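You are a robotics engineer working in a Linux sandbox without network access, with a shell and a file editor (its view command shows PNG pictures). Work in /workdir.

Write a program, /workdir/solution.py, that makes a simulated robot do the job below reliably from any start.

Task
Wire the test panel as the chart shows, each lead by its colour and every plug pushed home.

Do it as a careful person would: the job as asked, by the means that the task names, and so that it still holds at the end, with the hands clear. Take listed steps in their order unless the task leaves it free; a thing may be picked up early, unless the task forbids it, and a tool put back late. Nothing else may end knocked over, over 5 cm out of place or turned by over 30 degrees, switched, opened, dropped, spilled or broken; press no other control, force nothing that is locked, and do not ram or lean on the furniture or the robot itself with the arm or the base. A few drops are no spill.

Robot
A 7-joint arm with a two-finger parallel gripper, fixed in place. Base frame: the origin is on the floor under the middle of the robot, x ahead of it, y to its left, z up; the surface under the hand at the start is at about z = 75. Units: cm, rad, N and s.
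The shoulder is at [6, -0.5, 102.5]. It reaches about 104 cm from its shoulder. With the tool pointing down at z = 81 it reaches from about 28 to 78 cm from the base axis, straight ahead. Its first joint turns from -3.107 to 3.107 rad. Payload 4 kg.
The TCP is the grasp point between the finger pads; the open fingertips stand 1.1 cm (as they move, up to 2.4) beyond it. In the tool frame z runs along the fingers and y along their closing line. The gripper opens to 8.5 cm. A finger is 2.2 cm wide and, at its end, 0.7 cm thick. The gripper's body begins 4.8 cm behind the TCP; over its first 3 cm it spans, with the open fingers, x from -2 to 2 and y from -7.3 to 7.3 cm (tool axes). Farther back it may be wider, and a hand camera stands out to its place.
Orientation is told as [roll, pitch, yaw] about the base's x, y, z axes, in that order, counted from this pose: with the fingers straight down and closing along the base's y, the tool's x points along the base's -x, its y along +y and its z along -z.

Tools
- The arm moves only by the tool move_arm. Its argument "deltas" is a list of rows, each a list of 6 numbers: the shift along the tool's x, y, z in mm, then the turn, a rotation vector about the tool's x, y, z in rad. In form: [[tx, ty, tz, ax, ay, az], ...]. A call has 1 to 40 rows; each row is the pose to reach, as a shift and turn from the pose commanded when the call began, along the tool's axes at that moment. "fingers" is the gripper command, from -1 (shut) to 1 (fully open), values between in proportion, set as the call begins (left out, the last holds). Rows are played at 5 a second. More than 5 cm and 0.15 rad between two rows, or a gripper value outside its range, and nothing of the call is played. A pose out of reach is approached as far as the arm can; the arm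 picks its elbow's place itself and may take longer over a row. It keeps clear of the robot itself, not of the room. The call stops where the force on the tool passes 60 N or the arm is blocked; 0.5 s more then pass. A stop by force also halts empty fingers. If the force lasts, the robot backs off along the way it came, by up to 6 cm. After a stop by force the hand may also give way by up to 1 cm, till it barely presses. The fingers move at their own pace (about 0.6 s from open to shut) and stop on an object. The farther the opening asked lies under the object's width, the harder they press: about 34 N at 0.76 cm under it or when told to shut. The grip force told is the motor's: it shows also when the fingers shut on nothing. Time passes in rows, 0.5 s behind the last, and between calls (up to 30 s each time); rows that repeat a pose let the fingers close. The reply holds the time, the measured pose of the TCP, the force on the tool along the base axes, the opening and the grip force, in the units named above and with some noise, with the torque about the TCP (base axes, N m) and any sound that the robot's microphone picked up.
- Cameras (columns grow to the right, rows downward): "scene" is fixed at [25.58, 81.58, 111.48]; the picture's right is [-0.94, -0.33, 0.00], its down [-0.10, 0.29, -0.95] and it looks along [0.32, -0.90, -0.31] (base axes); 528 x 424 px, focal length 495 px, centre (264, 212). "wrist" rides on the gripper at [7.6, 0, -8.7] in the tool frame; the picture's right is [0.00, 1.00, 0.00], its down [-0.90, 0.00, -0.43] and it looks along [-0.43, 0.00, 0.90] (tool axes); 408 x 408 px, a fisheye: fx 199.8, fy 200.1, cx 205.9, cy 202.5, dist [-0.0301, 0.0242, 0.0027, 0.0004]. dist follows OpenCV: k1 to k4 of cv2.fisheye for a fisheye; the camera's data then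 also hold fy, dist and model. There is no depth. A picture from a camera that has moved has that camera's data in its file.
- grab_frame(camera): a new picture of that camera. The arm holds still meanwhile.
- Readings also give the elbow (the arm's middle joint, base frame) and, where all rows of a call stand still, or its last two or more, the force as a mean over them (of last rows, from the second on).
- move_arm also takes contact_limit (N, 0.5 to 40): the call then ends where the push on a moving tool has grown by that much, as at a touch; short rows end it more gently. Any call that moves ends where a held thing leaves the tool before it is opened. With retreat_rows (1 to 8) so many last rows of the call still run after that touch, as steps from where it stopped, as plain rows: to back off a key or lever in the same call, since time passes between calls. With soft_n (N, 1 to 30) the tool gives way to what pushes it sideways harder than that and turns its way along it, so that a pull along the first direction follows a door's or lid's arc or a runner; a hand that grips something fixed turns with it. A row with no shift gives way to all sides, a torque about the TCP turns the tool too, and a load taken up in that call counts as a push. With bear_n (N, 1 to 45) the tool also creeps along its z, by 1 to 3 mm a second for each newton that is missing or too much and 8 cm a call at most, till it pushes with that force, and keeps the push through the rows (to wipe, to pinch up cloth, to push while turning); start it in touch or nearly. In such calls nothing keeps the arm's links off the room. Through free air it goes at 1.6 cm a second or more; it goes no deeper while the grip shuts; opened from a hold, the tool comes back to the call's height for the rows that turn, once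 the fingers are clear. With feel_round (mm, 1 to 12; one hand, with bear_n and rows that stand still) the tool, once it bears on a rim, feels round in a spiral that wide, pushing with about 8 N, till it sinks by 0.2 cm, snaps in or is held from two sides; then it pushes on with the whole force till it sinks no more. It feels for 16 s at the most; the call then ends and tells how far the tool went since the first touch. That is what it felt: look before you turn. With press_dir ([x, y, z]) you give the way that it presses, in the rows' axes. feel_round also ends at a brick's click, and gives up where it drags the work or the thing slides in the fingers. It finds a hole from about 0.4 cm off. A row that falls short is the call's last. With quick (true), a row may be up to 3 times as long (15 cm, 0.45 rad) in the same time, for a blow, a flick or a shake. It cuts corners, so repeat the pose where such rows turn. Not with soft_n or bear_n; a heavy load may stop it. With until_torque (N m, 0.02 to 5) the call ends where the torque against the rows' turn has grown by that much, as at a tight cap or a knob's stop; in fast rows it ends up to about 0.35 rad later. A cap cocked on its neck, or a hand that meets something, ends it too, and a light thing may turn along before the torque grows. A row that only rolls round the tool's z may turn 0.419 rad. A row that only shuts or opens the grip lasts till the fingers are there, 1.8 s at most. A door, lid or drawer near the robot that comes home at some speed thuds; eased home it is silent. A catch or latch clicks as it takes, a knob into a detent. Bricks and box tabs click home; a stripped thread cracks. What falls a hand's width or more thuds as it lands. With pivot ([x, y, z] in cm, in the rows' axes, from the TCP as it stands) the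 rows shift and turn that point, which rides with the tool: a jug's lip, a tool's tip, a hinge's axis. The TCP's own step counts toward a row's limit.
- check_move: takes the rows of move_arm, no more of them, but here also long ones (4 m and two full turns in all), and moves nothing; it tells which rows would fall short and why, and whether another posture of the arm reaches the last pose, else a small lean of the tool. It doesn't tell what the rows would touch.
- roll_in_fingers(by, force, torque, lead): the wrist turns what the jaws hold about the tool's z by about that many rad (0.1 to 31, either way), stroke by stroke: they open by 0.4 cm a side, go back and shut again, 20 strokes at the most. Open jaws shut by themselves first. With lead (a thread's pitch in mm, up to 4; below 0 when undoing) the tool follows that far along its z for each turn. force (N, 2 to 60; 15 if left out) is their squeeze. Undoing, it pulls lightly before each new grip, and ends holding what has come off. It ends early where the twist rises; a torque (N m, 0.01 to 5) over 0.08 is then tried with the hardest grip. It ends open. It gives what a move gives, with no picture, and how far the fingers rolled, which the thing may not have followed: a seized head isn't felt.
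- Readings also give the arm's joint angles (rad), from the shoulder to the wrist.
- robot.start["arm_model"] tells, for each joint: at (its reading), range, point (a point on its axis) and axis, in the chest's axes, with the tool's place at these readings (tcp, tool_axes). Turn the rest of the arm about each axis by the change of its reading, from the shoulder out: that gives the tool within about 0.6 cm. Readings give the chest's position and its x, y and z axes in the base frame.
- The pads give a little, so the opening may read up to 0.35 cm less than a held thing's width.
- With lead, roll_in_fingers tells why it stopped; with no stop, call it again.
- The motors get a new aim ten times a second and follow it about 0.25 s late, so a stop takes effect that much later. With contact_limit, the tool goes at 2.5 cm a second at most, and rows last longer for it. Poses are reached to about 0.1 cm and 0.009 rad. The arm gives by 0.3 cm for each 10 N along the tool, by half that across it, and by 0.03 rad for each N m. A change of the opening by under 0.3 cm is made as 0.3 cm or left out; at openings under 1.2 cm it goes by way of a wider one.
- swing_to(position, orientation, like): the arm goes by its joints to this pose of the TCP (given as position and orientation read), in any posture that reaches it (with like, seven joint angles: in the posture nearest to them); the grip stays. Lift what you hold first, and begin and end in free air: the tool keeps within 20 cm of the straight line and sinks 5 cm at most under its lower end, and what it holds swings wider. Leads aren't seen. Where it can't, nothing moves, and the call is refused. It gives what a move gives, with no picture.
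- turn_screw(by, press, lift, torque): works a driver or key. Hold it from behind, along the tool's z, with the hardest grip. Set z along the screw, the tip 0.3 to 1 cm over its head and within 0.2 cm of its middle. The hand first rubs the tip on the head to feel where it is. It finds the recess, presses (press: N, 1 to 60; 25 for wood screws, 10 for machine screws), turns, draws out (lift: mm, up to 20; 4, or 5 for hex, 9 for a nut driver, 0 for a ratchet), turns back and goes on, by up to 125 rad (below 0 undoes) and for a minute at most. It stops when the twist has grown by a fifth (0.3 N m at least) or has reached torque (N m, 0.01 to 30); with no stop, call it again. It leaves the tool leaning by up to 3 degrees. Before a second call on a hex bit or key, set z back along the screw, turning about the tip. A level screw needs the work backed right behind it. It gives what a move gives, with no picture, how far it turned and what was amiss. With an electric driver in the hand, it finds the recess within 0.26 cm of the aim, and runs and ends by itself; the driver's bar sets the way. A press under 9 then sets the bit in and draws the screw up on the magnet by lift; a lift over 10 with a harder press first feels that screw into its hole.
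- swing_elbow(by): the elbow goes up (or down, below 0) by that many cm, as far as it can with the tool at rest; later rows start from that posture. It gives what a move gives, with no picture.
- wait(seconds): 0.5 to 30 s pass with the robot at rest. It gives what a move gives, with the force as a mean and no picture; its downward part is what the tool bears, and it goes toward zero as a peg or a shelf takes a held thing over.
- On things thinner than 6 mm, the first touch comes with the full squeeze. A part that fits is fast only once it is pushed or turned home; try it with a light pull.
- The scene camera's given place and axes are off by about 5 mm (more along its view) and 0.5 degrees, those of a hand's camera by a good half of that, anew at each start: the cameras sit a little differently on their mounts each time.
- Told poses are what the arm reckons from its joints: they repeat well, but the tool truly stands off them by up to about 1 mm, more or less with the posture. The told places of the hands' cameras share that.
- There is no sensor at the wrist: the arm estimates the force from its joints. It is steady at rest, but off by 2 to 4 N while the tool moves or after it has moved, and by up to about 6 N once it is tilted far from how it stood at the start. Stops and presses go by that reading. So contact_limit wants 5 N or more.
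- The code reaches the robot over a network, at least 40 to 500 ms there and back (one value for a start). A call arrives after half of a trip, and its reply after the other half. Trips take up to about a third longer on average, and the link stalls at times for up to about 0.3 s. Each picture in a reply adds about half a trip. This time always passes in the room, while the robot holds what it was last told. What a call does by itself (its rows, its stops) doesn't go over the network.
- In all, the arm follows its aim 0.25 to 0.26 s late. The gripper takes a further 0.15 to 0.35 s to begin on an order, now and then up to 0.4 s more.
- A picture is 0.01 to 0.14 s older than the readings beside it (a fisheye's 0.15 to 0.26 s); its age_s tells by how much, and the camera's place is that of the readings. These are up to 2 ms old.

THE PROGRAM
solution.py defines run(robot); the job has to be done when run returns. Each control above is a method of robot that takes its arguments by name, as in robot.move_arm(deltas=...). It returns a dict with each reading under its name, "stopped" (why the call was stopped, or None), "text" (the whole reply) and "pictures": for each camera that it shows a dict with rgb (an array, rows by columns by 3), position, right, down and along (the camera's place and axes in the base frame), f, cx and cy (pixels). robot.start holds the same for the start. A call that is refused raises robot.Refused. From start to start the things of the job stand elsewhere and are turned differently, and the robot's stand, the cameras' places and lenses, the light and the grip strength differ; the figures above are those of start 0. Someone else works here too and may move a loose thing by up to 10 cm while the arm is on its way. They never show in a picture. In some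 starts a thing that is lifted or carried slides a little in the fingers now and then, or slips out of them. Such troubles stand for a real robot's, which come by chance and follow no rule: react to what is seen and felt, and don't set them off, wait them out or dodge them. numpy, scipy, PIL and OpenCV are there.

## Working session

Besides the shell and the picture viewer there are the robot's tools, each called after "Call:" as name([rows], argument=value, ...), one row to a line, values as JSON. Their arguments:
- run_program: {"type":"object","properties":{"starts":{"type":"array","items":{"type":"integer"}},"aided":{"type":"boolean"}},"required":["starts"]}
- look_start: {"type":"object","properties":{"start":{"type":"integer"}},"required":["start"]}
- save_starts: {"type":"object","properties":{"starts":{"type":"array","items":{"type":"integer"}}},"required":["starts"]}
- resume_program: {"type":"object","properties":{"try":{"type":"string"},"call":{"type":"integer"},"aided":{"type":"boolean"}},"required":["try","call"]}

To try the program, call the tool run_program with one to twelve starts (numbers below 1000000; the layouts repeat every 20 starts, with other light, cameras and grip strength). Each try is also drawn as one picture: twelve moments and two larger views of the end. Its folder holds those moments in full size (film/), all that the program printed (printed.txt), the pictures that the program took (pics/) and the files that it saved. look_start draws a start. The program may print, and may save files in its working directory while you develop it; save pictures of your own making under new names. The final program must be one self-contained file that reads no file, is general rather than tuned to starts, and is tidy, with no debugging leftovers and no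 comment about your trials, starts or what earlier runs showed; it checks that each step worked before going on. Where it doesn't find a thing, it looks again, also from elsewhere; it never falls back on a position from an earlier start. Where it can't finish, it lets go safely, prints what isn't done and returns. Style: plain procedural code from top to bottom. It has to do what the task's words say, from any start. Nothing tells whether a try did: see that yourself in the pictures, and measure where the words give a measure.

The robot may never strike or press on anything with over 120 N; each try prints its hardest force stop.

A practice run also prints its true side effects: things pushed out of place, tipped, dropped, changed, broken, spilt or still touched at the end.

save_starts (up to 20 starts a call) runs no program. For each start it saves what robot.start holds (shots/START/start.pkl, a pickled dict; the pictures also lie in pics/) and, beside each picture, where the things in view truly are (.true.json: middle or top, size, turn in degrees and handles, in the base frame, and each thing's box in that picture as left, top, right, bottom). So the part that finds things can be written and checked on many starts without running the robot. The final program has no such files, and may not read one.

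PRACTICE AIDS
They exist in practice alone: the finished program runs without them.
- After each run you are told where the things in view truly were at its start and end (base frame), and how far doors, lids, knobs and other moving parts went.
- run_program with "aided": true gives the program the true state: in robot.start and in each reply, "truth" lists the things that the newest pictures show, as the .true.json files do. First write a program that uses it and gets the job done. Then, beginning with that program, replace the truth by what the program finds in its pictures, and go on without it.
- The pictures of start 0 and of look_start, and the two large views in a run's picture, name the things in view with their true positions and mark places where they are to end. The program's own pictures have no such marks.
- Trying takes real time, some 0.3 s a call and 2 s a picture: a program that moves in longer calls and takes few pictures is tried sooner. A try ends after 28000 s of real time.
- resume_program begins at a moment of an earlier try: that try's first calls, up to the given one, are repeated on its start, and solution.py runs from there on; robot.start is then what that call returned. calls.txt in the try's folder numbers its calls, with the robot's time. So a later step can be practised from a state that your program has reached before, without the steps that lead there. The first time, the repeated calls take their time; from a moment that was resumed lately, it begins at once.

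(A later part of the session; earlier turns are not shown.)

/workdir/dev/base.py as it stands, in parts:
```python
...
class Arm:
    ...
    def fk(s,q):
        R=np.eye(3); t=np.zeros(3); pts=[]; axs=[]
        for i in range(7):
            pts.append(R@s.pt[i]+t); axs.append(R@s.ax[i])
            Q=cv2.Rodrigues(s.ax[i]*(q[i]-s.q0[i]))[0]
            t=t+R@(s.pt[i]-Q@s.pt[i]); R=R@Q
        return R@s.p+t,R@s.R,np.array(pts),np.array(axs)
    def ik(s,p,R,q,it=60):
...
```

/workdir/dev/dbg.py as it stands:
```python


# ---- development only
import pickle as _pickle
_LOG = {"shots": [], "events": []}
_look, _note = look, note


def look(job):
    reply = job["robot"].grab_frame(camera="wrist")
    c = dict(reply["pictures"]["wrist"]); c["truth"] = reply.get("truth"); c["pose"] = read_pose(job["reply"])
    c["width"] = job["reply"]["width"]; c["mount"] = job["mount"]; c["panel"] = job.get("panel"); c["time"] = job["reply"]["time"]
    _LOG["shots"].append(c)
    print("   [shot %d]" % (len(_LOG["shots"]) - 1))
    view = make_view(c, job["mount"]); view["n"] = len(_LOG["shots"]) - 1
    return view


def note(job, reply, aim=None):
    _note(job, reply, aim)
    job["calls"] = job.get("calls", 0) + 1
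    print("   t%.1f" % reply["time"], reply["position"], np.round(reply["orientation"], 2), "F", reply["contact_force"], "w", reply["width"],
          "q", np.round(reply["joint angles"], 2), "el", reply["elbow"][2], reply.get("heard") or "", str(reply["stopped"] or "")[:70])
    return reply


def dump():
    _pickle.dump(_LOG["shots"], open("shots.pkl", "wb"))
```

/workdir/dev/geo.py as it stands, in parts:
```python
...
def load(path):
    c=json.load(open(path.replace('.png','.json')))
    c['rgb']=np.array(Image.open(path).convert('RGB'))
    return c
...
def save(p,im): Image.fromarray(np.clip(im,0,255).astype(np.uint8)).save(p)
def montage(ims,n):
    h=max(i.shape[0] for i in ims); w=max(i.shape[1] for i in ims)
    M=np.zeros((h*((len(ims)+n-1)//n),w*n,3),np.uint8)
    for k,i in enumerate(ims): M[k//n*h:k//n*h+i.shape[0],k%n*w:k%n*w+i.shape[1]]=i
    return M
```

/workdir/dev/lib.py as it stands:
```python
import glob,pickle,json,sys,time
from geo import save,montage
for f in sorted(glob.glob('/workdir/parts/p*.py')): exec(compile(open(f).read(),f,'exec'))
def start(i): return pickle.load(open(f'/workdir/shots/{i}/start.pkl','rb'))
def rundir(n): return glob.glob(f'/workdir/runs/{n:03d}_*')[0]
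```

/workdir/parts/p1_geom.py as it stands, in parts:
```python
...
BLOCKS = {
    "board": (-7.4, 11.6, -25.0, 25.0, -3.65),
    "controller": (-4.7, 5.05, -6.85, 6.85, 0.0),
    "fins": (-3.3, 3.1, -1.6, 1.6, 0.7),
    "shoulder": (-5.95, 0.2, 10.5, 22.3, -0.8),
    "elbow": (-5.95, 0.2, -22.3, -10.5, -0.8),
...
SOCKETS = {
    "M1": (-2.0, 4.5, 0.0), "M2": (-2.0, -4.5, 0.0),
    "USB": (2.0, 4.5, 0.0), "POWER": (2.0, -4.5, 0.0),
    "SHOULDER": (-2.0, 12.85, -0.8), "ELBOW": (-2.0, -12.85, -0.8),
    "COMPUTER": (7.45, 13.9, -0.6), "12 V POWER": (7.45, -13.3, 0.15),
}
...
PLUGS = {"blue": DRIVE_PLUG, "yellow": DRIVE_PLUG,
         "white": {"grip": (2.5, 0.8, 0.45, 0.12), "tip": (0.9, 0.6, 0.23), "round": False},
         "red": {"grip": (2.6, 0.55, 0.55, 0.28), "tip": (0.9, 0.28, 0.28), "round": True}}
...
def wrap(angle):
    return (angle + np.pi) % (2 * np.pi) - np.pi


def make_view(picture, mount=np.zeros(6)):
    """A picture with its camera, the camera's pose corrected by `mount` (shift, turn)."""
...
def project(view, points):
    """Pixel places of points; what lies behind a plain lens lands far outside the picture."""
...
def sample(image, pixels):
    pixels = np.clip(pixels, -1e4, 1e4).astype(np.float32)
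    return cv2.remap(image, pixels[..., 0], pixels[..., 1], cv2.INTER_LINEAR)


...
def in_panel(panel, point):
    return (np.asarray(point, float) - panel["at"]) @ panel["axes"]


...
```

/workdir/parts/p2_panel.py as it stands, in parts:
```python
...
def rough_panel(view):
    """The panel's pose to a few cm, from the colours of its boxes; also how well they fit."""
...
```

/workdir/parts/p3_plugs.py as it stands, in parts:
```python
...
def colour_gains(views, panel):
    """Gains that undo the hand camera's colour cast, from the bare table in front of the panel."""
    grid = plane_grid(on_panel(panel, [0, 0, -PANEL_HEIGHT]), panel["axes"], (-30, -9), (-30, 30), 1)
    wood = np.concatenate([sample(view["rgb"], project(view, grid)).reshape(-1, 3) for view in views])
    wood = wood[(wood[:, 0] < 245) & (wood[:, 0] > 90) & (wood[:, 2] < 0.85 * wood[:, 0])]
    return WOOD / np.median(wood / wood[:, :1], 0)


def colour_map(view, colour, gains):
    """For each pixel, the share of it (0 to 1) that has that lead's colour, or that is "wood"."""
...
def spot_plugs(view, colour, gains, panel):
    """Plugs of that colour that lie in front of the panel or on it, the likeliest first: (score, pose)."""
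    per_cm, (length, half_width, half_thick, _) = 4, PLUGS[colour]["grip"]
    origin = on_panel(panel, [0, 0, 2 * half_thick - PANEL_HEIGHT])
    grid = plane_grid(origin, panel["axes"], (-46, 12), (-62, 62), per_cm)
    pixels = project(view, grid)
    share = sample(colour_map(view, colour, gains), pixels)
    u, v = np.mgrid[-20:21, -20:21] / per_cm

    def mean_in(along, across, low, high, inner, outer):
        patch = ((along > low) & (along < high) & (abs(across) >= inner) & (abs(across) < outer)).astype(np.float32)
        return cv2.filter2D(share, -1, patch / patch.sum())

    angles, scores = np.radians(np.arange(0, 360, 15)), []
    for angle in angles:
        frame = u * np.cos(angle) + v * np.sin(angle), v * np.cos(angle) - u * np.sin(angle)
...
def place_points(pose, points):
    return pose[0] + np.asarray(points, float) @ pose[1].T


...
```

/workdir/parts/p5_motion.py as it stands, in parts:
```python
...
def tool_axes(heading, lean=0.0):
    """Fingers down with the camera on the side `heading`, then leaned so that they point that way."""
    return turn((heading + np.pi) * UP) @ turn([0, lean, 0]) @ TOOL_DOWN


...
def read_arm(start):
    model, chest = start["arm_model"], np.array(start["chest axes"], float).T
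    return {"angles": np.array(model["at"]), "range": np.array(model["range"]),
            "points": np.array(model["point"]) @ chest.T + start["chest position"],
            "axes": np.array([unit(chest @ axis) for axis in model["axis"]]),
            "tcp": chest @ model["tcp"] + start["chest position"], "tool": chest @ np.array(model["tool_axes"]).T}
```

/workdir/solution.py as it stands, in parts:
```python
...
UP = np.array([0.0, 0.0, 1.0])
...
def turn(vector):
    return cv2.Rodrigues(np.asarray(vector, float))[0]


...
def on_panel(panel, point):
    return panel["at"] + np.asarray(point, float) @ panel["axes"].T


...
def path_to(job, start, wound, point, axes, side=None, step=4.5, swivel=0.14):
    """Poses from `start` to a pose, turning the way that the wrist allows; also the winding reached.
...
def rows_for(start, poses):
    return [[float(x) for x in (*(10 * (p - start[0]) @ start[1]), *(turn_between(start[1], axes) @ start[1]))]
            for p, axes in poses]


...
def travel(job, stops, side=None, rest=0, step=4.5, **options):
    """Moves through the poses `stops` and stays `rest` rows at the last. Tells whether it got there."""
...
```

```bash
cd /workdir; cat > dev/t4.py <<'E'
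from lib import *
for i in range(20):
    s=start(i); p,sc=rough_panel(make_view(s['pictures']['scene']))
    a=read_arm(s)
    print(i,p['at'].round(0),round(np.degrees(np.arctan2(p['axes'][1,0],p['axes'][0,0]))),'sh',a['points'][1].round(1),'q',np.round(s['joint angles'],1),'cam',np.round(s['pictures']['scene']['position']), 'robot in panel',in_panel(p,a['points'][1]).round(0))
print(a['range'])
E
python3 dev/t4.py; tail -5 runs/008_start1/printed.txt | cut -c1-700
```

```text
0 [65.  9. 79.] 3 sh [  6.   -0.5 102.5] q [ 0.1  0.5  0.7  1.4 -0.3  1.4 -2.5] cam [ 26.  82. 111.] robot in panel [-59.  -6.  23.]
1 [69. 14. 79.] 0 sh [  5.9  -0.5 102.5] q [-0.1  0.3 -0.7  1.6  0.2  1.2  2.5] cam [ 32. -59. 109.] robot in panel [-63. -15.  23.]
2 [64. 15. 79.] 0 sh [  6.4  -0.4 102.5] q [ 0.7  0.2 -0.1  1.4  0.   1.4  2.4] cam [ 16.  82. 115.] robot in panel [-58. -15.  23.]
3 [ 23. -61.  79.] -90 sh [5.500e+00 1.000e-01 1.025e+02] q [-1.9  0.2  0.   1.4 -0.   1.5 -1.2] cam [ 90.  -2. 127.] robot in panel [-61. -18.  23.]
4 [61. 11. 79.] 0 sh [  5.7  -0.5 102.5] q [-0.5  0.5  0.3  1.2 -0.1  1.4 -2.3] cam [ -7.  64. 112.] robot in panel [-55. -11.  23.]
5 [ 29. -60.  79.] -90 sh [5.500e+00 1.000e-01 1.025e+02] q [-1.9  0.2 -0.   1.5  0.   1.5 -1.3] cam [ 98.  -6. 118.] robot in panel [-60. -24.  23.]
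6 [ 28. -61.  79.] -87 sh [  5.6  -0.3 102.5] q [-1.   0.2  0.   1.6 -0.   1.3 -2.1] cam [101. -31. 121.] robot in panel [-62. -19.  23.]
7 [64. 13. 79.] 0 sh [  5.7  -0.4 102.5] q [-0.6  0.4 -1.3  1.6  0.4  1.4  2.4] cam [ 28.  92. 120.] robot in panel [-58. -13.  23.]
8 [68. 20. 79.] 0 sh [  6.   -0.5 102.5] q [-0.   0.3 -0.6  1.4  0.1  1.5  2.6] cam [ 12.  80. 122.] robot in panel [-62. -21.  23.]
9 [64. 13. 79.] -3 sh [  5.6  -0.4 102.5] q [-0.8  0.6 -1.6  1.4  0.6  1.7  2.5] cam [ 30. -62. 110.] robot in panel [-58. -16.  23.]
10 [60. 21. 79.] 0 sh [  6.5  -0.2 102.5] q [ 1.2  0.4 -0.   1.4  0.   1.3  1.9] cam [  6.  87. 108.] robot in panel [-53. -21.  23.]
11 [ 21. -59.  79.] -90 sh [  5.5  -0.2 102.5] q [-1.1  0.3  0.   1.5 -0.   1.4 -2. ] cam [-42.  -8. 116.] robot in panel [-59. -16.  23.]
12 [65. 19. 79.] 0 sh [  6.4  -0.4 102.5] q [ 0.8  0.4  0.   1.4 -0.   1.4  2.4] cam [ 41.  96. 121.] robot in panel [-59. -19.  23.]
13 [66. 16. 79.] 0 sh [  6.5  -0.2 102.5] q [1.2 0.1 0.  1.6 0.  1.5 2. ] cam [ -3. -51. 110.] robot in panel [-59. -16.  23.]
14 [64. 29. 79.] 0 sh [  5.7  -0.4 102.5] q [-0.7  0.4 -1.4  1.5  0.4  1.5  2.4] cam [ 16.  98. 123.] robot in panel [-58. -29.  23.]
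15 [70.  7. 79.] -6 sh [  6.   -0.5 102.5] q [-0.   0.3 -0.7  1.4  0.2  1.5  2.5] cam [ -1.  67. 116.] robot in panel [-63. -14.  23.]
16 [65. 24. 79.] 0 sh [  5.6  -0.4 102.5] q [-0.8  0.5 -1.4  1.4  0.5  1.6  2.5] cam [ 17. 137. 133.] robot in panel [-59. -24.  23.]
17 [65. 21. 79.] 3 sh [  6.5   0.3 102.5] q [ 2.  -0.6  1.4  1.6  0.6  1.7  2.5] cam [ 37.  96. 119.] robot in panel [-60. -18.  23.]
18 [ 27. -59.  79.] -90 sh [5.500e+00 1.000e-01 1.025e+02] q [-1.7  0.4  0.4  1.4 -0.1  1.4 -1. ] cam [101. -30. 112.] robot in panel [-59. -22.  23.]
19 [ 18. -61.  79.] -90 sh [  6.   -0.6 102.5] q [-0.1  0.4  0.7  1.3 -0.3  1.5 -2.4] cam [-60. -28. 121.] robot in panel [-60. -12.  23.]
[[-3.05433  3.05433]
 [-2.19911  2.19911]
 [-3.05433  3.05433]
 [ 0.03491  2.53073]
 [-3.05433  3.05433]
 [-2.04204  2.04204]
 [-3.05433  3.05433]]
   t49.0 [51.63, 16.69, 95.43] [ 0.    0.1  -1.22] F [0.0, 2.2, -0.2] w 8.53 q [ 0.15  0.51 -0.21  1.5  -0.    1.14  1.59] el 139.29  
1 {'stopped': None, 'text': 'every row is in reach', 'every row is in reach': '', 'truth': [{'name': 'blue lead', 'centre': [43.1, 6.0, 75.4], 'corners': [[38.5, -5.7, 75.6], [38.5, -5.7, 75.6], [47.6, 17.7, 75.6], [47.6, 17.7, 75.6]], 'top_z': 75.7}, {'name': 'blue plug', 'centre': [48.4, 19.8, 75.6], 'size': [1.5, 1.2, 4.9], 'yaw': -21.0, 'tilt': 90, 'foot_top_z': [75.0, 76.2]}, {'name': 'blue plug', 'centre': [37.5, -7.8, 75.6], 'size': [1.5, 1.2, 4.9], 'yaw': -25.0, 'tilt': 90, 'foot_top_z': [75.0, 76.2]}, {'name': 'yellow lead', 'centre': [52.9, 35.2, 75.4], 'corners': [[48.5, 47.1, 75.6], [57.2, 23.4, 75.6], [57.2, 23.4, 75.6], [48.5, 47.1, 75.6]], 'top_z': 75.7}, {'name': 'yellow plug
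-1 {'stopped': None, 'text': 'would fall short: row 7, 8, 9 (row 7: joint 7 at its end (1 is at the shoulder); short by 0.5 cm and 0.96 rad; another posture of the arm reaches the last pose)', 'would fall short': 'row 7, 8, 9 (row 7: joint 7 at its end (1 is at the shoulder); short by 0.5 cm and 0.96 rad; another posture of the arm reaches the last pose)', 'truth': [{'name': 'blue lead', 'centre': [43.1, 6.0, 75.4], 'corners': [[38.5, -5.7, 75.6], [38.5, -5.7, 75.6], [47.6, 17.7, 75.6], [47.6, 17.7, 75.6]], 'top_z': 75.7}, {'name': 'blue plug', 'centre': [48.4, 19.8, 75.6], 'size': [1.5, 1.2, 4.9], 'yaw': -21.0, 'tilt': 90, 'foot_top_z': [75.0, 76.2]}, {'name': 'blue plug', 'centre': [37.5, 
   t51.4 [51.6, 16.85, 95.46] [-0.    0.1  -1.22] F [0.8, 0.5, 0.1] w 8.53 q [ 0.41  0.5   0.18  1.51 -0.2   1.16  1.75] el 139.31  
   t52.4 [51.6, 16.79, 95.4] [ 0.    0.1  -1.22] F [0.1, 0.4, -0.7] w 8.53 q [ 0.4   0.5   0.18  1.51 -0.2   1.16  1.76] el 139.41  
```

```bash
cd /workdir; cat > dev/t5.py <<'E'
from lib import *
import base
s=start(0); arm=base.Arm(s)
def sols(p,R):
    out=[]; rng=np.random.default_rng(0)
    for k in range(250):
        q0=np.array([rng.uniform(-1.5,1.5),rng.uniform(0.2,1.5),rng.uniform(-2,2),rng.uniform(1,2.4),rng.uniform(-3,3),rng.uniform(-1.5,1.5),rng.uniform(-3,3)])
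        q,e=arm.ik(p,R,q0,40); q=wrap(q)
        if e<1e-3 and q[1]>0 and q[3]>0 and np.all(abs(q)<abs(arm.lim).max(1)):
            el=arm.fk(q)[2][3]
            if el[2]>115: out.append((el[1],el[2],*q))
    return np.array(sorted(out))
for name,pan in (('USB',(66.5,16.7)),('12 V POWER',(66.5,6.7))):
    R=tool_axes(np.pi,-0.7); p=np.array([*pan,79.4])+SOCKETS[name]-R@[0.1,0,3.5]
    S=sols(p,R); print(name)
    for sign in (1,-1):
        T=S[np.sign(S[:,7])==sign]
        print(np.round(T[::max(1,len(T)//9)],2))
E
python3 dev/t5.py
```

```text
USB
[[-8.6000e+00  1.1577e+02 -1.9000e-01  1.2600e+00 -1.2800e+00  1.8000e+00
   2.0600e+00  1.2800e+00  1.3800e+00]
 [-4.3000e+00  1.2371e+02 -1.0000e-01  1.0500e+00 -9.8000e-01  1.8000e+00
   1.9500e+00  1.0000e+00  1.2500e+00]
 [ 4.8000e+00  1.3085e+02  1.7000e-01  8.4000e-01 -4.7000e-01  1.8100e+00
   1.8500e+00  6.1000e-01  1.0700e+00]
 [ 1.2530e+01  1.3267e+02  4.6000e-01  7.7000e-01 -3.0000e-02  1.8200e+00
   1.8600e+00  3.4000e-01  9.0000e-01]
 [ 1.8280e+01  1.3220e+02  6.8000e-01  7.8000e-01  3.0000e-01  1.8300e+00
   2.0800e+00  1.4000e-01  5.6000e-01]
 [ 2.0960e+01  1.3146e+02  7.8000e-01  8.0000e-01  4.5000e-01  1.8400e+00
   2.7100e+00  7.0000e-02 -1.2000e-01]
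 [ 2.2010e+01  1.3107e+02  8.1000e-01  8.2000e-01  5.1000e-01  1.8400e+00
  -3.0300e+00  7.0000e-02 -6.8000e-01]
 [ 2.2750e+01  1.3076e+02  8.4000e-01  8.3000e-01  5.5000e-01  1.8400e+00
  -2.6600e+00  8.0000e-02 -1.0600e+00]
 [ 2.4470e+01  1.2993e+02  8.9000e-01  8.5000e-01  6.4000e-01  1.8400e+00
  -2.1800e+00  1.2000e-01 -1.5800e+00]
 [ 3.1830e+01  1.2408e+02  1.1000e+00  1.0200e+00  1.0300e+00  1.8500e+00
  -1.8300e+00  4.2000e-01 -2.1000e+00]]
[[-8.3100e+00  1.1657e+02 -1.9000e-01  1.2400e+00 -1.2500e+00  1.8000e+00
  -1.0900e+00 -1.2500e+00 -1.7700e+00]
 [ 1.4500e+00  1.2903e+02  6.0000e-02  9.0000e-01 -6.6000e-01  1.8100e+00
  -1.2600e+00 -7.4000e-01 -2.0100e+00]
 [ 5.2300e+00  1.3103e+02  1.9000e-01  8.3000e-01 -4.5000e-01  1.8100e+00
  -1.2900e+00 -6.0000e-01 -2.0800e+00]
 [ 1.3780e+01  1.3270e+02  5.1000e-01  7.7000e-01  4.0000e-02  1.8300e+00
  -1.2600e+00 -2.9000e-01 -2.2900e+00]
 [ 1.9050e+01  1.3202e+02  7.1000e-01  7.9000e-01  3.4000e-01  1.8400e+00
  -9.4000e-01 -1.2000e-01 -2.7100e+00]
 [ 2.1070e+01  1.3142e+02  7.8000e-01  8.1000e-01  4.6000e-01  1.8400e+00
  -3.5000e-01 -7.0000e-02  2.9400e+00]
 [ 2.1940e+01  1.3110e+02  8.1000e-01  8.2000e-01  5.0000e-01  1.8400e+00
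   1.1000e-01 -7.0000e-02  2.4700e+00]
 [ 2.2610e+01  1.3083e+02  8.3000e-01  8.2000e-01  5.4000e-01  1.8400e+00
   4.4000e-01 -7.0000e-02  2.1200e+00]
 [ 2.3850e+01  1.3025e+02  8.7000e-01  8.4000e-01  6.1000e-01  1.8400e+00
   8.6000e-01 -1.0000e-01  1.6800e+00]
 [ 2.6330e+01  1.2884e+02  9.5000e-01  8.8000e-01  7.4000e-01  1.8400e+00
   1.1700e+00 -1.9000e-01  1.3100e+00]]
12 V POWER
[[-2.9840e+01  1.1527e+02 -8.1000e-01  1.2800e+00 -1.2900e+00  1.7700e+00
   2.0200e+00  8.9000e-01  1.9100e+00]
 [-1.8420e+01  1.2856e+02 -5.7000e-01  9.1000e-01 -6.8000e-01  1.7800e+00
   2.0300e+00  3.7000e-01  1.5100e+00]
 [-1.5610e+01  1.3004e+02 -4.9000e-01  8.6000e-01 -5.5000e-01  1.7900e+00
   2.1200e+00  2.8000e-01  1.3600e+00]
 [-1.0560e+01  1.3177e+02 -3.4000e-01  8.1000e-01 -3.0000e-01  1.7900e+00
   2.5800e+00  1.5000e-01  7.9000e-01]
 [-8.7300e+00  1.3214e+02 -2.8000e-01  7.9000e-01 -2.0000e-01  1.7900e+00
   2.9500e+00  1.3000e-01  3.9000e-01]
 [-6.1600e+00  1.3245e+02 -1.9000e-01  7.8000e-01 -7.0000e-02  1.8000e+00
  -2.7500e+00  1.4000e-01 -2.4000e-01]
 [-2.3000e+00  1.3246e+02 -6.0000e-02  7.8000e-01  1.3000e-01  1.8000e+00
  -2.2500e+00  2.2000e-01 -8.2000e-01]
 [ 2.2800e+00  1.3174e+02  9.0000e-02  8.0000e-01  3.6000e-01  1.8100e+00
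  -2.0400e+00  3.4000e-01 -1.1200e+00]
 [ 8.5200e+00  1.2936e+02  2.9000e-01  8.7000e-01  6.8000e-01  1.8200e+00
  -1.9600e+00  5.4000e-01 -1.3300e+00]
 [ 1.9770e+01  1.1808e+02  5.5000e-01  1.1800e+00  1.2600e+00  1.8300e+00
  -2.0100e+00  1.0200e+00 -1.6300e+00]]
[[-2.8450e+01  1.1816e+02 -7.9000e-01  1.2000e+00 -1.2000e+00  1.7800e+00
  -1.1400e+00 -7.9000e-01 -1.2900e+00]
 [-1.6730e+01  1.2950e+02 -5.3000e-01  8.8000e-01 -6.0000e-01  1.7900e+00
  -1.0600e+00 -3.1000e-01 -1.7200e+00]
 [-1.2810e+01  1.3114e+02 -4.1000e-01  8.3000e-01 -4.1000e-01  1.7900e+00
  -8.3000e-01 -2.0000e-01 -2.0400e+00]
 [-9.6000e+00  1.3199e+02 -3.1000e-01  8.0000e-01 -2.5000e-01  1.7900e+00
  -3.7000e-01 -1.4000e-01 -2.5600e+00]
 [-7.8200e+00  1.3228e+02 -2.5000e-01  7.9000e-01 -1.6000e-01  1.8000e+00
   4.0000e-02 -1.3000e-01 -3.0000e+00]
 [-3.8500e+00  1.3252e+02 -1.1000e-01  7.8000e-01  5.0000e-02  1.8000e+00
   7.6000e-01 -1.8000e-01  2.4900e+00]
 [ 3.8800e+00  1.3129e+02  1.5000e-01  8.1000e-01  4.5000e-01  1.8100e+00
   1.1400e+00 -3.9000e-01  1.9500e+00]
 [ 7.5600e+00  1.2985e+02  2.6000e-01  8.5000e-01  6.3000e-01  1.8200e+00
   1.1800e+00 -5.1000e-01  1.8300e+00]
 [ 1.4880e+01  1.2469e+02  4.5000e-01  1.0000e+00  9.9000e-01  1.8200e+00
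   1.1800e+00 -7.7000e-01  1.6500e+00]
 [ 2.0690e+01  1.1618e+02  5.7000e-01  1.2200e+00  1.3300e+00  1.8300e+00
   1.1200e+00 -1.0800e+00  1.4700e+00]]
```

```bash
cd /workdir; cat > dev/main2.py <<'E'


def short(job, stops, side=1):
    poses, wound = [], job["winding"]
    for point, axes in stops:
        leg, wound = path_to(job, poses[-1] if poses else job["aim"], wound, point, axes, side, 8, 0.25)
        poses += leg
    return job["robot"].check_move(deltas=rows_for(job["aim"], poses)).get("would fall short")


def run(robot):
    job = {"robot": robot, "arm": read_arm(robot.start), "mount": np.zeros(6), "heard": []}
    note(job, robot.start)
    panel, sc = rough_panel(make_view(robot.start["pictures"]["scene"]))
    h = np.round(np.arctan2(panel["axes"][1, 0], panel["axes"][0, 0]) / (np.pi / 2)) * np.pi / 2
    panel = {"at": on_panel(panel, [3, 0, 3]), "axes": turn(h * UP)}
    travel(job, [(on_panel(panel, [-26, 0, 16]), tool_axes(h, 0))])
    R = tool_axes(h + np.pi, -0.7)
    for name in ("COMPUTER", "12 V POWER", "ELBOW", "POWER"):
        print(name)
        travel(job, [(on_panel(panel, [-14, 12, 6]), tool_axes(h + 1.8, 0.3))])
        goal = on_panel(panel, SOCKETS[name]) - R @ [0.1, 0, 3.5]
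        stops = [(goal + 7 * UP - 4 * panel["axes"][:, 0], R), (goal + 3 * UP, R)]
        print("  check", short(job, stops))
        print("  ok", travel(job, stops, side=1, rest=2))
        travel(job, [(job["aim"][0] - 8 * R[:, 2], job["aim"][1])], side=1)
E
cat parts/p*.py dev/dbg.py dev/main2.py > solution.py
```

```text
(no output)
```

Call:
run_program(starts=[0,14,19])

```text
start 0: the program ran to its end; ended at 40 s after 18 calls; force stops 0; side effects: none; picture: runs/009_start0/film.png
truly, at the start (base frame, cm): blue lead middle [50.6, -17.6, 75.4]; blue plug middle [51.8, -2.8, 75.6], turned -4.0 degrees; blue plug middle [49.6, -32.4, 75.6], turned -4.0 degrees; yellow lead middle [45.6, 18.5, 75.5]; yellow plug middle [48.7, 32.9, 75.6], turned -8.0 degrees; yellow plug middle [40.8, 4.4, 75.6], turned -21.0 degrees; white lead middle [49.9, -3.6, 75.3]; white plug middle [53.3, 10.7, 75.4], turned -13.0 degrees; white plug middle [46.8, -17.9, 75.4], turned -13.0 degrees; red lead middle [43.5, 20.3, 75.3]; red plug middle [41.7, 34.9, 75.5], turned 6.0 degrees; red plug middle [46.0, 5.9, 75.5], turned 13.0 degrees
truly, at the end (base frame, cm): blue lead middle [50.6, -17.6, 75.4]; blue plug middle [51.8, -2.8, 75.6], turned -4.0 degrees; blue plug middle [49.6, -32.4, 75.6], turned -4.0 degrees; yellow lead middle [45.6, 18.5, 75.5]; yellow plug middle [48.7, 32.9, 75.6], turned -8.0 degrees; yellow plug middle [40.8, 4.4, 75.6], turned -21.0 degrees; white lead middle [49.9, -3.6, 75.3]; white plug middle [53.3, 10.7, 75.4], turned -13.0 degrees; white plug middle [46.8, -17.9, 75.4], turned -13.0 degrees; red lead middle [43.5, 20.3, 75.3]; red plug middle [41.7, 34.9, 75.5], turned 6.0 degrees; red plug middle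 [46.0, 5.9, 75.5], turned 13.0 degrees; wiring chart middle [89.0, 3.1, 88.3], turned -89.0 degrees
   t0.0 [50.01, -18.33, 102.49] [0. 0. 0.] F [0.0, 0.0, 0.0] w 8.52 q [ 0.05  0.47  0.72  1.41 -0.31  1.37 -2.47] el 139.78  
   t5.1 [43.06, 5.56, 98.95] [0.   0.   2.74] F [-0.9, 0.1, -0.1] w 8.52 q [ 0.22  0.22  0.09  1.8  -0.02  1.12 -0.53] el 143.51  
   t6.2 [41.98, 9.15, 98.4] [ 0.   -0.    3.14] F [-1.2, -1.0, -0.5] w 8.52 q [ 0.25  0.22 -0.    1.82  0.    1.1  -0.25] el 143.52  
COMPUTER
   t9.7 [54.01, 21.11, 88.39] [ 0.    0.3  -1.34] F [-1.9, -1.6, -0.1] w 8.52 q [-0.07  0.72 -0.52  1.5   0.04  0.95  1.44] el 134.2  
  check None
   t13.6 [73.32, 23.04, 87.48] [-0.  -0.7 -0. ] F [-2.3, -2.2, 1.2] w 8.52 q [ 0.34  0.79 -0.18  1.53  1.23  0.44  1.66] el 132.1  
  ok True
   t14.5 [68.08, 22.99, 93.7] [-0.  -0.7  0. ] F [-1.6, -2.0, 0.2] w 8.52 q [ 0.34  0.62 -0.25  1.65  1.15  0.51  1.7 ] el 136.89  
12 V POWER
   t17.5 [54.05, 21.13, 88.48] [ 0.    0.3  -1.34] F [-0.9, -0.7, -0.2] w 8.52 q [-0.06  0.72 -0.51  1.5   0.04  0.95  1.44] el 134.3  
  check None
   t21.4 [73.27, -4.15, 88.34] [-0.  -0.7  0. ] F [-2.8, -0.6, 0.6] w 8.52 q [-0.25  0.7  -0.24  1.72  1.1   0.09  2.19] el 134.9  
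  ok True
   t22.5 [68.07, -4.24, 94.36] [-0.  -0.7  0. ] F [-2.8, 0.0, 0.0] w 8.52 q [-0.41  0.53 -0.45  1.83  0.98  0.2   2.33] el 138.91  
ELBOW
   t25.4 [54.07, 21.09, 88.42] [-0.    0.3  -1.35] F [0.0, -1.2, -0.6] w 8.52 q [-0.07  0.73 -0.53  1.5   0.06  0.96  1.43] el 134.1  
  check None
   t29.9 [63.75, -3.72, 87.31] [ 0.   -0.7  -0.01] F [-3.3, -0.8, 0.1] w 8.52 q [ 0.25  0.59  0.48  2.07  1.02 -0.35  2.09] el 137.3  
  ok True
   t31.0 [58.67, -3.81, 93.57] [-0.  -0.7 -0. ] F [-3.8, -2.2, 0.2] w 8.52 q [ 0.11  0.34  0.29  2.16  1.29 -0.18  1.92] el 142.11  
POWER
   t34.7 [54.0, 21.07, 88.43] [ 0.    0.3  -1.34] F [0.6, -1.4, -0.5] w 8.52 q [-0.11  0.74 -0.6   1.5   0.12  0.96  1.38] el 133.7  
  check None
   t39.1 [67.76, 4.56, 88.13] [ 0.  -0.7 -0. ] F [-2.8, -0.1, 0.1] w 8.52 q [-0.11  0.63 -0.32  1.91  1.93  0.25  1.21] el 136.67  
  ok True
   t40.3 [62.63, 4.67, 94.25] [ 0.  -0.7  0. ] F [-3.4, -0.8, 0.1] w 8.52 q [-0.1   0.41 -0.3   2.01  1.42  0.2   1.67] el 141.1

start 14: the program ran to its end; ended at 41 s after 18 calls; force stops 0; side effects: none; picture: runs/009_start14/film.png
truly, at the start (base frame, cm): blue lead middle [45.9, 8.3, 75.4]; blue plug middle [44.4, 23.1, 75.6], turned 6.0 degrees; blue plug middle [47.5, -6.4, 75.6], turned 6.0 degrees; yellow lead middle [55.5, 43.0, 75.4]; yellow plug middle [59.9, 57.2, 75.6], turned -17.0 degrees; yellow plug middle [50.9, 28.8, 75.6], turned -17.0 degrees; white lead middle [57.6, 6.9, 75.3]; white plug middle [55.7, 21.4, 75.4], turned 8.0 degrees; white plug middle [59.7, -7.6, 75.4], turned 8.0 degrees; red lead middle [50.3, 46.4, 75.3]; red plug middle [55.3, 60.2, 75.5], turned -20.0 degrees; red plug middle [45.1, 32.7, 75.5], turned -20.0 degrees
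truly, at the end (base frame, cm): blue lead middle [45.9, 8.3, 75.4]; blue plug middle [44.4, 23.1, 75.6], turned 6.0 degrees; blue plug middle [47.5, -6.4, 75.6], turned 6.0 degrees; yellow lead middle [55.5, 43.0, 75.4]; yellow plug middle [59.9, 57.2, 75.6], turned -17.0 degrees; yellow plug middle [50.9, 28.8, 75.6], turned -17.0 degrees; white lead middle [57.6, 6.9, 75.3]; white plug middle [55.7, 21.4, 75.4], turned 8.0 degrees; white plug middle [59.7, -7.6, 75.4], turned 8.0 degrees; red lead middle [50.3, 46.4, 75.3]; red plug middle [55.3, 60.2, 75.5], turned -20.0 degrees; red plug middle [45.1, 32.7, 75.5], turned -20.0 degrees; wiring chart middle [90.0, 24.5, 88.3], turned -91.0 degrees
   t0.0 [40.75, 10.56, 109.95] [0. 0. 0.] F [0.0, 0.0, 0.0] w 8.51 q [-0.67  0.37 -1.36  1.53  0.36  1.53  2.45] el 141.9  
   t5.1 [41.0, 26.61, 99.93] [ 0.   -0.   -2.73] F [0.7, 0.2, 1.3] w 8.51 q [ 0.28  0.41 -0.54  1.56  0.22  1.23 -0.44] el 141.21  
   t6.4 [41.05, 29.01, 98.44] [ 0.   -0.   -3.14] F [0.6, 0.3, 0.5] w 8.51 q [ 0.38  0.44 -0.46  1.54  0.21  1.2  -0.87] el 140.6  
COMPUTER
   t10.0 [53.04, 40.96, 88.45] [ 0.    0.3  -1.34] F [-0.9, 0.2, 1.1] w 8.51 q [ 0.18  0.99 -0.92  1.2   0.54  1.09  0.83] el 126.11  
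  check None
   t14.2 [72.34, 42.85, 87.66] [ 0.  -0.7  0. ] F [-0.7, -1.6, 0.4] w 8.51 q [ 0.49  1.08 -0.64  1.04  1.36  0.96  1.7 ] el 122.6  
  ok True
   t15.3 [67.06, 42.9, 93.67] [ 0.  -0.7  0. ] F [-0.9, -0.9, 0.0] w 8.51 q [ 0.5   0.93 -0.66  1.17  1.31  1.03  1.65] el 127.99  
12 V POWER
   t18.4 [53.06, 41.02, 88.52] [-0.    0.3  -1.35] F [0.7, -0.1, 0.3] w 8.51 q [ 0.18  0.99 -0.91  1.19  0.52  1.09  0.83] el 126.11  
  check None
   t22.5 [72.28, 15.68, 88.32] [ 0.  -0.7  0. ] F [-1.2, -0.3, 0.3] w 8.51 q [-0.11  0.84 -0.73  1.66  1.62  0.66  1.56] el 130.82  
  ok True
   t23.6 [67.12, 15.66, 94.47] [ 0.  -0.7 -0. ] F [-0.5, -0.9, 1.3] w 8.51 q [-0.16  0.66 -0.8   1.77  1.48  0.69  1.61] el 135.92  
ELBOW
   t26.7 [52.99, 40.94, 88.52] [-0.    0.3  -1.34] F [0.2, -0.5, -1.2] w 8.51 q [ 0.18  0.98 -0.9   1.19  0.52  1.09  0.84] el 126.2  
  check None
   t30.9 [62.85, 16.14, 87.37] [ 0.  -0.7 -0. ] F [0.0, -1.9, -0.4] w 8.51 q [-0.03  0.69 -0.63  1.96  1.82  0.62  1.16] el 135.09  
  ok True
   t32.0 [57.67, 16.11, 93.53] [ 0.  -0.7 -0. ] F [-1.5, -1.5, -0.1] w 8.51 q [-0.05  0.48 -0.69  2.06  1.59  0.6   1.28] el 139.99  
POWER
   t35.2 [53.04, 41.05, 88.52] [ 0.    0.3  -1.34] F [-0.5, -0.8, -1.1] w 8.51 q [ 0.22  0.95 -0.82  1.19  0.43  1.06  0.9 ] el 127.3  
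  check None
   t39.3 [66.8, 24.44, 88.21] [ 0.  -0.7 -0. ] F [0.1, -0.1, -0.1] w 8.51 q [ 0.21  0.76 -0.52  1.71  1.54  0.65  1.36] el 133.29  
  ok True
   t40.4 [61.7, 24.45, 94.3] [ 0.   -0.7  -0.01] F [-0.7, -1.2, 0.3] w 8.51 q [ 0.2   0.58 -0.59  1.8   1.39  0.7   1.44] el 137.8

start 19: the program ran to its end; ended at 41 s after 17 calls; force stops 0; side effects: none; picture: runs/009_start19/film.png
truly, at the start (base frame, cm): blue lead middle [7.2, -42.8, 75.4]; blue plug middle [21.9, -41.2, 75.6], turned -83.0 degrees; blue plug middle [-7.6, -44.6, 75.6], turned -83.0 degrees; yellow lead middle [41.6, -44.8, 75.4]; yellow plug middle [56.4, -43.7, 75.6], turned -86.0 degrees; yellow plug middle [26.7, -45.7, 75.6], turned -86.0 degrees; white lead middle [-0.8, -52.2, 75.3]; white plug middle [13.7, -49.9, 75.4], turned -81.0 degrees; white plug middle [-15.2, -54.6, 75.4], turned -81.0 degrees; red lead middle [40.8, -51.2, 75.3]; red plug middle [55.4, -52.5, 75.5], turned -95.0 degrees; red plug middle [26.2, -49.7, 75.5], turned -95.0 degrees
truly, at the end (base frame, cm): blue lead middle [7.2, -42.8, 75.4]; blue plug middle [21.9, -41.2, 75.6], turned -83.0 degrees; blue plug middle [-7.6, -44.6, 75.6], turned -83.0 degrees; yellow lead middle [41.6, -44.8, 75.4]; yellow plug middle [56.4, -43.7, 75.6], turned -86.0 degrees; yellow plug middle [26.7, -45.7, 75.6], turned -86.0 degrees; white lead middle [-0.8, -52.2, 75.3]; white plug middle [13.7, -49.9, 75.4], turned -81.0 degrees; white plug middle [-15.2, -54.6, 75.4], turned -81.0 degrees; red lead middle [40.8, -51.2, 75.3]; red plug middle [55.4, -52.5, 75.5], turned -95.0 degrees; red plug middle [26.2, -49.7, 75.5], turned -95.0 degrees; wiring chart middle [20.8,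 -84.6, 88.3], turned 177.0 degrees
   t0.0 [46.49, -22.77, 107.02] [-0. -0.  0.] F [0.0, 0.0, 0.0] w 8.53 q [-0.06  0.42  0.72  1.34 -0.27  1.48 -2.38] el 140.79  
   t3.6 [17.93, -37.94, 98.37] [ 0.   -0.01  1.57] F [0.3, 1.0, 0.9] w 8.53 q [-1.05  0.28  0.29  1.74 -0.09  1.13 -0.21] el 142.8  
COMPUTER
   t7.5 [30.03, -49.94, 88.38] [ 0.    0.3  -2.91] F [-1.1, 0.2, 1.5] w 8.53 q [-1.44  0.73 -0.26  1.41 -0.15  1.    1.55] el 133.89  
  check None
   t11.9 [31.87, -69.25, 87.51] [-0.   -0.7  -1.57] F [1.0, 1.7, 3.7] w 8.53 q [-1.08  0.83  0.02  1.41  0.86  0.39  1.93] el 130.79  
  ok True
   t13.4 [31.86, -64.15, 93.61] [ 0.   -0.7  -1.57] F [0.1, 0.1, 2.2] w 8.53 q [-1.05  0.66 -0.01  1.54  0.84  0.46  1.93] el 135.71  
12 V POWER
   t16.6 [30.05, -49.96, 88.42] [ 0.    0.3  -2.91] F [0.5, 0.0, 1.7] w 8.53 q [-1.43  0.73 -0.25  1.41 -0.16  0.99  1.56] el 134.1  
  check None
   t21.1 [4.71, -69.25, 88.23] [ 0.   -0.7  -1.57] F [0.5, 1.1, 3.1] w 8.53 q [-1.69  0.72 -0.14  1.66  0.75  0.09  2.47] el 134.21  
  ok True
   t22.5 [4.64, -64.09, 94.43] [ 0.   -0.7  -1.57] F [0.1, 0.9, 3.0] w 8.53 q [-1.79  0.54 -0.28  1.78  0.73  0.18  2.5 ] el 138.68  
ELBOW
   t25.8 [30.02, -49.95, 88.38] [-0.    0.3  -2.92] F [-0.7, 0.2, 1.7] w 8.53 q [-1.44  0.73 -0.28  1.4  -0.13  1.    1.53] el 133.9  
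  check None
   t30.4 [5.13, -59.77, 87.29] [ 0.   -0.7  -1.57] F [0.0, 1.7, 3.4] w 8.53 q [-1.37  0.59  0.32  2.    0.91 -0.23  2.18] el 137.2  
  ok True
   t31.7 [5.14, -54.65, 93.46] [ 0.   -0.7  -1.57] F [0.2, -0.6, 2.1] w 8.53 q [-1.54  0.37  0.08  2.1   1.09 -0.06  2.06] el 141.69  
POWER
   t35.2 [30.05, -50.03, 88.45] [-0.    0.3  -2.91] F [0.2, 0.6, 0.4] w 8.53 q [-1.51  0.76 -0.4   1.39 -0.03  1.    1.46] el 133.3  
  check None
   t39.8 [13.5, -63.86, 88.13] [-0.   -0.7  -1.57] F [0.1, 0.9, 2.8] w 8.53 q [-1.24  0.64  0.24  1.84  1.2  -0.02  1.74] el 136.2  
  ok True
   t41.0 [13.47, -58.63, 94.28] [-0.   -0.7  -1.57] F [0.9, 0.9, 2.4] w 8.53 q [-1.45  0.44 -0.09  1.94  1.14  0.18  1.88] el 140.59
```

```bash
cd /workdir; python3 - <<'E'
import re
p='parts/p3_plugs.py'; s=open(p).read()
s=s.replace('''"""Plugs of that colour that lie in front of the panel or on it, the likeliest first: (score, pose)."""''','''"""Plugs of that colour on the table in front of the panel, the likeliest first: (score, pose)."""''')
s=s.replace('''(-46, 12), (-62, 62), per_cm)
    pixels = project(view, grid)
    share = sample(colour_map(view, colour, gains), pixels)
''','''(-46, BLOCKS["board"][0]), (-62, 62), per_cm)
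    pixels = project(view, grid)
    share = sample(colour_map(view, colour, gains), pixels)
''')
s=s.replace("return cv2.filter2D(share, -1, patch / patch.sum())","return cv2.filter2D(share, -1, patch / patch.sum(), borderType=cv2.BORDER_CONSTANT)")
open(p,'w').write(s)
E
cat > dev/t6.py <<'E'
from t3 import *
for s in (9,10,3,1):
    sh=pickle.load(open(f'runs/008_start{s}/shots.pkl','rb')); P=sh[-1]['panel']
    V=[make_view(c,sh[-1]['mount']) for c in sh]; g=colour_gains(V[:8],P)
    T={(t['name'],tuple(t['centre'])):t for c in sh for t in c['truth'] if 'plug' in t['name']}
    print('start',s,g.round(3))
    for colour in PLUGS:
        out=[]; t0=time.time()
        for i in (6,7):
            for sc,p in spot_plugs(V[i],colour,g,P)[:4]:
                c=place_points(p,[-1.25,0,0]); t=min((t for t in T.values() if colour in t['name']),key=lambda t:np.linalg.norm(c-t['centre']))
                e=np.linalg.norm(c-t['centre'])
                out.append(f"{i}:{sc:.2f}/{e:.1f}"+(str(in_panel(P,c)[:2].round()) if e>1.5 else ''))
        print('  ',colour,*out,round(time.time()-t0,2))
ims=[]
for s in (9,10,3,1):
    sh=pickle.load(open(f'runs/008_start{s}/shots.pkl','rb')); ims+=[sh[6]['rgb'],sh[7]['rgb']]
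save('pics/a.png',montage(ims,4))
E
python3 dev/t6.py
```

```text
start 9 [1.    1.064 1.211]
   blue 6:0.80/0.8 6:0.57/0.2 7:0.89/0.6 7:0.65/0.2 1.81
   yellow 6:0.94/0.7 6:0.87/0.6 6:0.43/6.6[-18.   3.] 6:0.40/6.2[-20.  19.] 7:0.97/0.9 7:0.89/0.3 7:0.45/5.7[-18.   2.] 7:0.31/11.4[-19.  14.] 1.79
   white 6:0.99/41.3[-43.  35.] 6:0.97/28.7[-45.  -2.] 6:0.95/0.4 6:0.95/0.8 7:0.95/0.2 7:0.75/0.1 7:0.59/35.7[-10. -57.] 7:0.57/27.7[-44.  -0.] 2.11
   red 6:0.82/0.7 6:0.81/0.7 6:0.20/10.8[-12.  17.] 7:0.80/0.4 1.82
start 10 [1.    0.963 0.998]
   blue 6:0.68/0.4 7:0.93/0.4 7:0.88/0.6 2.19
   yellow 6:0.91/0.3 6:0.84/0.8 6:0.23/6.4[-19.   8.] 6:0.20/10.7[-20.  12.] 7:0.77/0.1 7:0.24/6.5[-19.  25.] 7:0.20/9.2[-20.  11.] 1.87
   white 6:0.99/0.3 6:0.90/53.5[-43.  36.] 6:0.86/51.0[-41.  34.] 6:0.71/35.0[-45.  -0.] 7:0.94/0.3 7:0.93/0.1 7:0.54/31.1[-44. -36.] 7:0.49/21.9[-11. -57.] 1.7
   red 6:0.82/0.3 6:0.77/0.4 6:0.22/12.3[-22.  16.] 7:0.77/0.2 7:0.72/1.0 1.78
start 3 [1.    1.022 1.109]
   blue 6:0.85/0.3 7:0.90/0.5 7:0.88/0.3 1.93
   yellow 6:0.92/0.6 6:0.92/0.5 6:0.25/12.4[-22.  24.] 6:0.24/11.5[-22.  18.] 7:0.89/0.2 7:0.30/7.6[-25.  28.] 7:0.28/12.4[-23.  23.] 7:0.28/5.7[-20.  12.] 1.74
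   white 6:1.00/54.0[-44.  36.] 6:0.89/0.1 6:0.79/27.3[-40.   2.] 6:0.72/31.2[-45.  -2.] 7:0.93/0.1 7:0.92/0.2 7:0.61/19.2[-10. -57.] 7:0.46/32.3[-37. -61.] 1.53
   red 6:0.90/0.5 6:0.86/0.4 6:0.34/6.7[-12.  13.] 6:0.31/11.2[-9. 24.] 7:0.84/0.2 7:0.22/14.1[-10.  20.] 1.75
start 1 [1.    1.046 1.174]
   blue 6:0.82/0.3 6:0.65/0.1 7:0.81/0.5 7:0.54/0.3 1.85
   yellow 6:0.91/0.5 6:0.87/0.6 7:0.88/0.4 7:0.22/5.8[-22.  27.] 1.74
   white 6:0.98/36.6[-45.  -1.] 6:0.98/44.5[-43.  35.] 6:0.97/0.3 6:0.65/1.0 7:0.98/0.4 7:0.95/0.2 7:0.49/34.6[-10. -57.] 7:0.43/24.6[-35. -26.] 1.74
   red 6:0.84/0.5 6:0.75/0.3 6:0.20/11.4[-19.  13.] 7:0.79/0.1 7:0.55/1.1 7:0.22/3.2[-21.  -2.] 1.81
```

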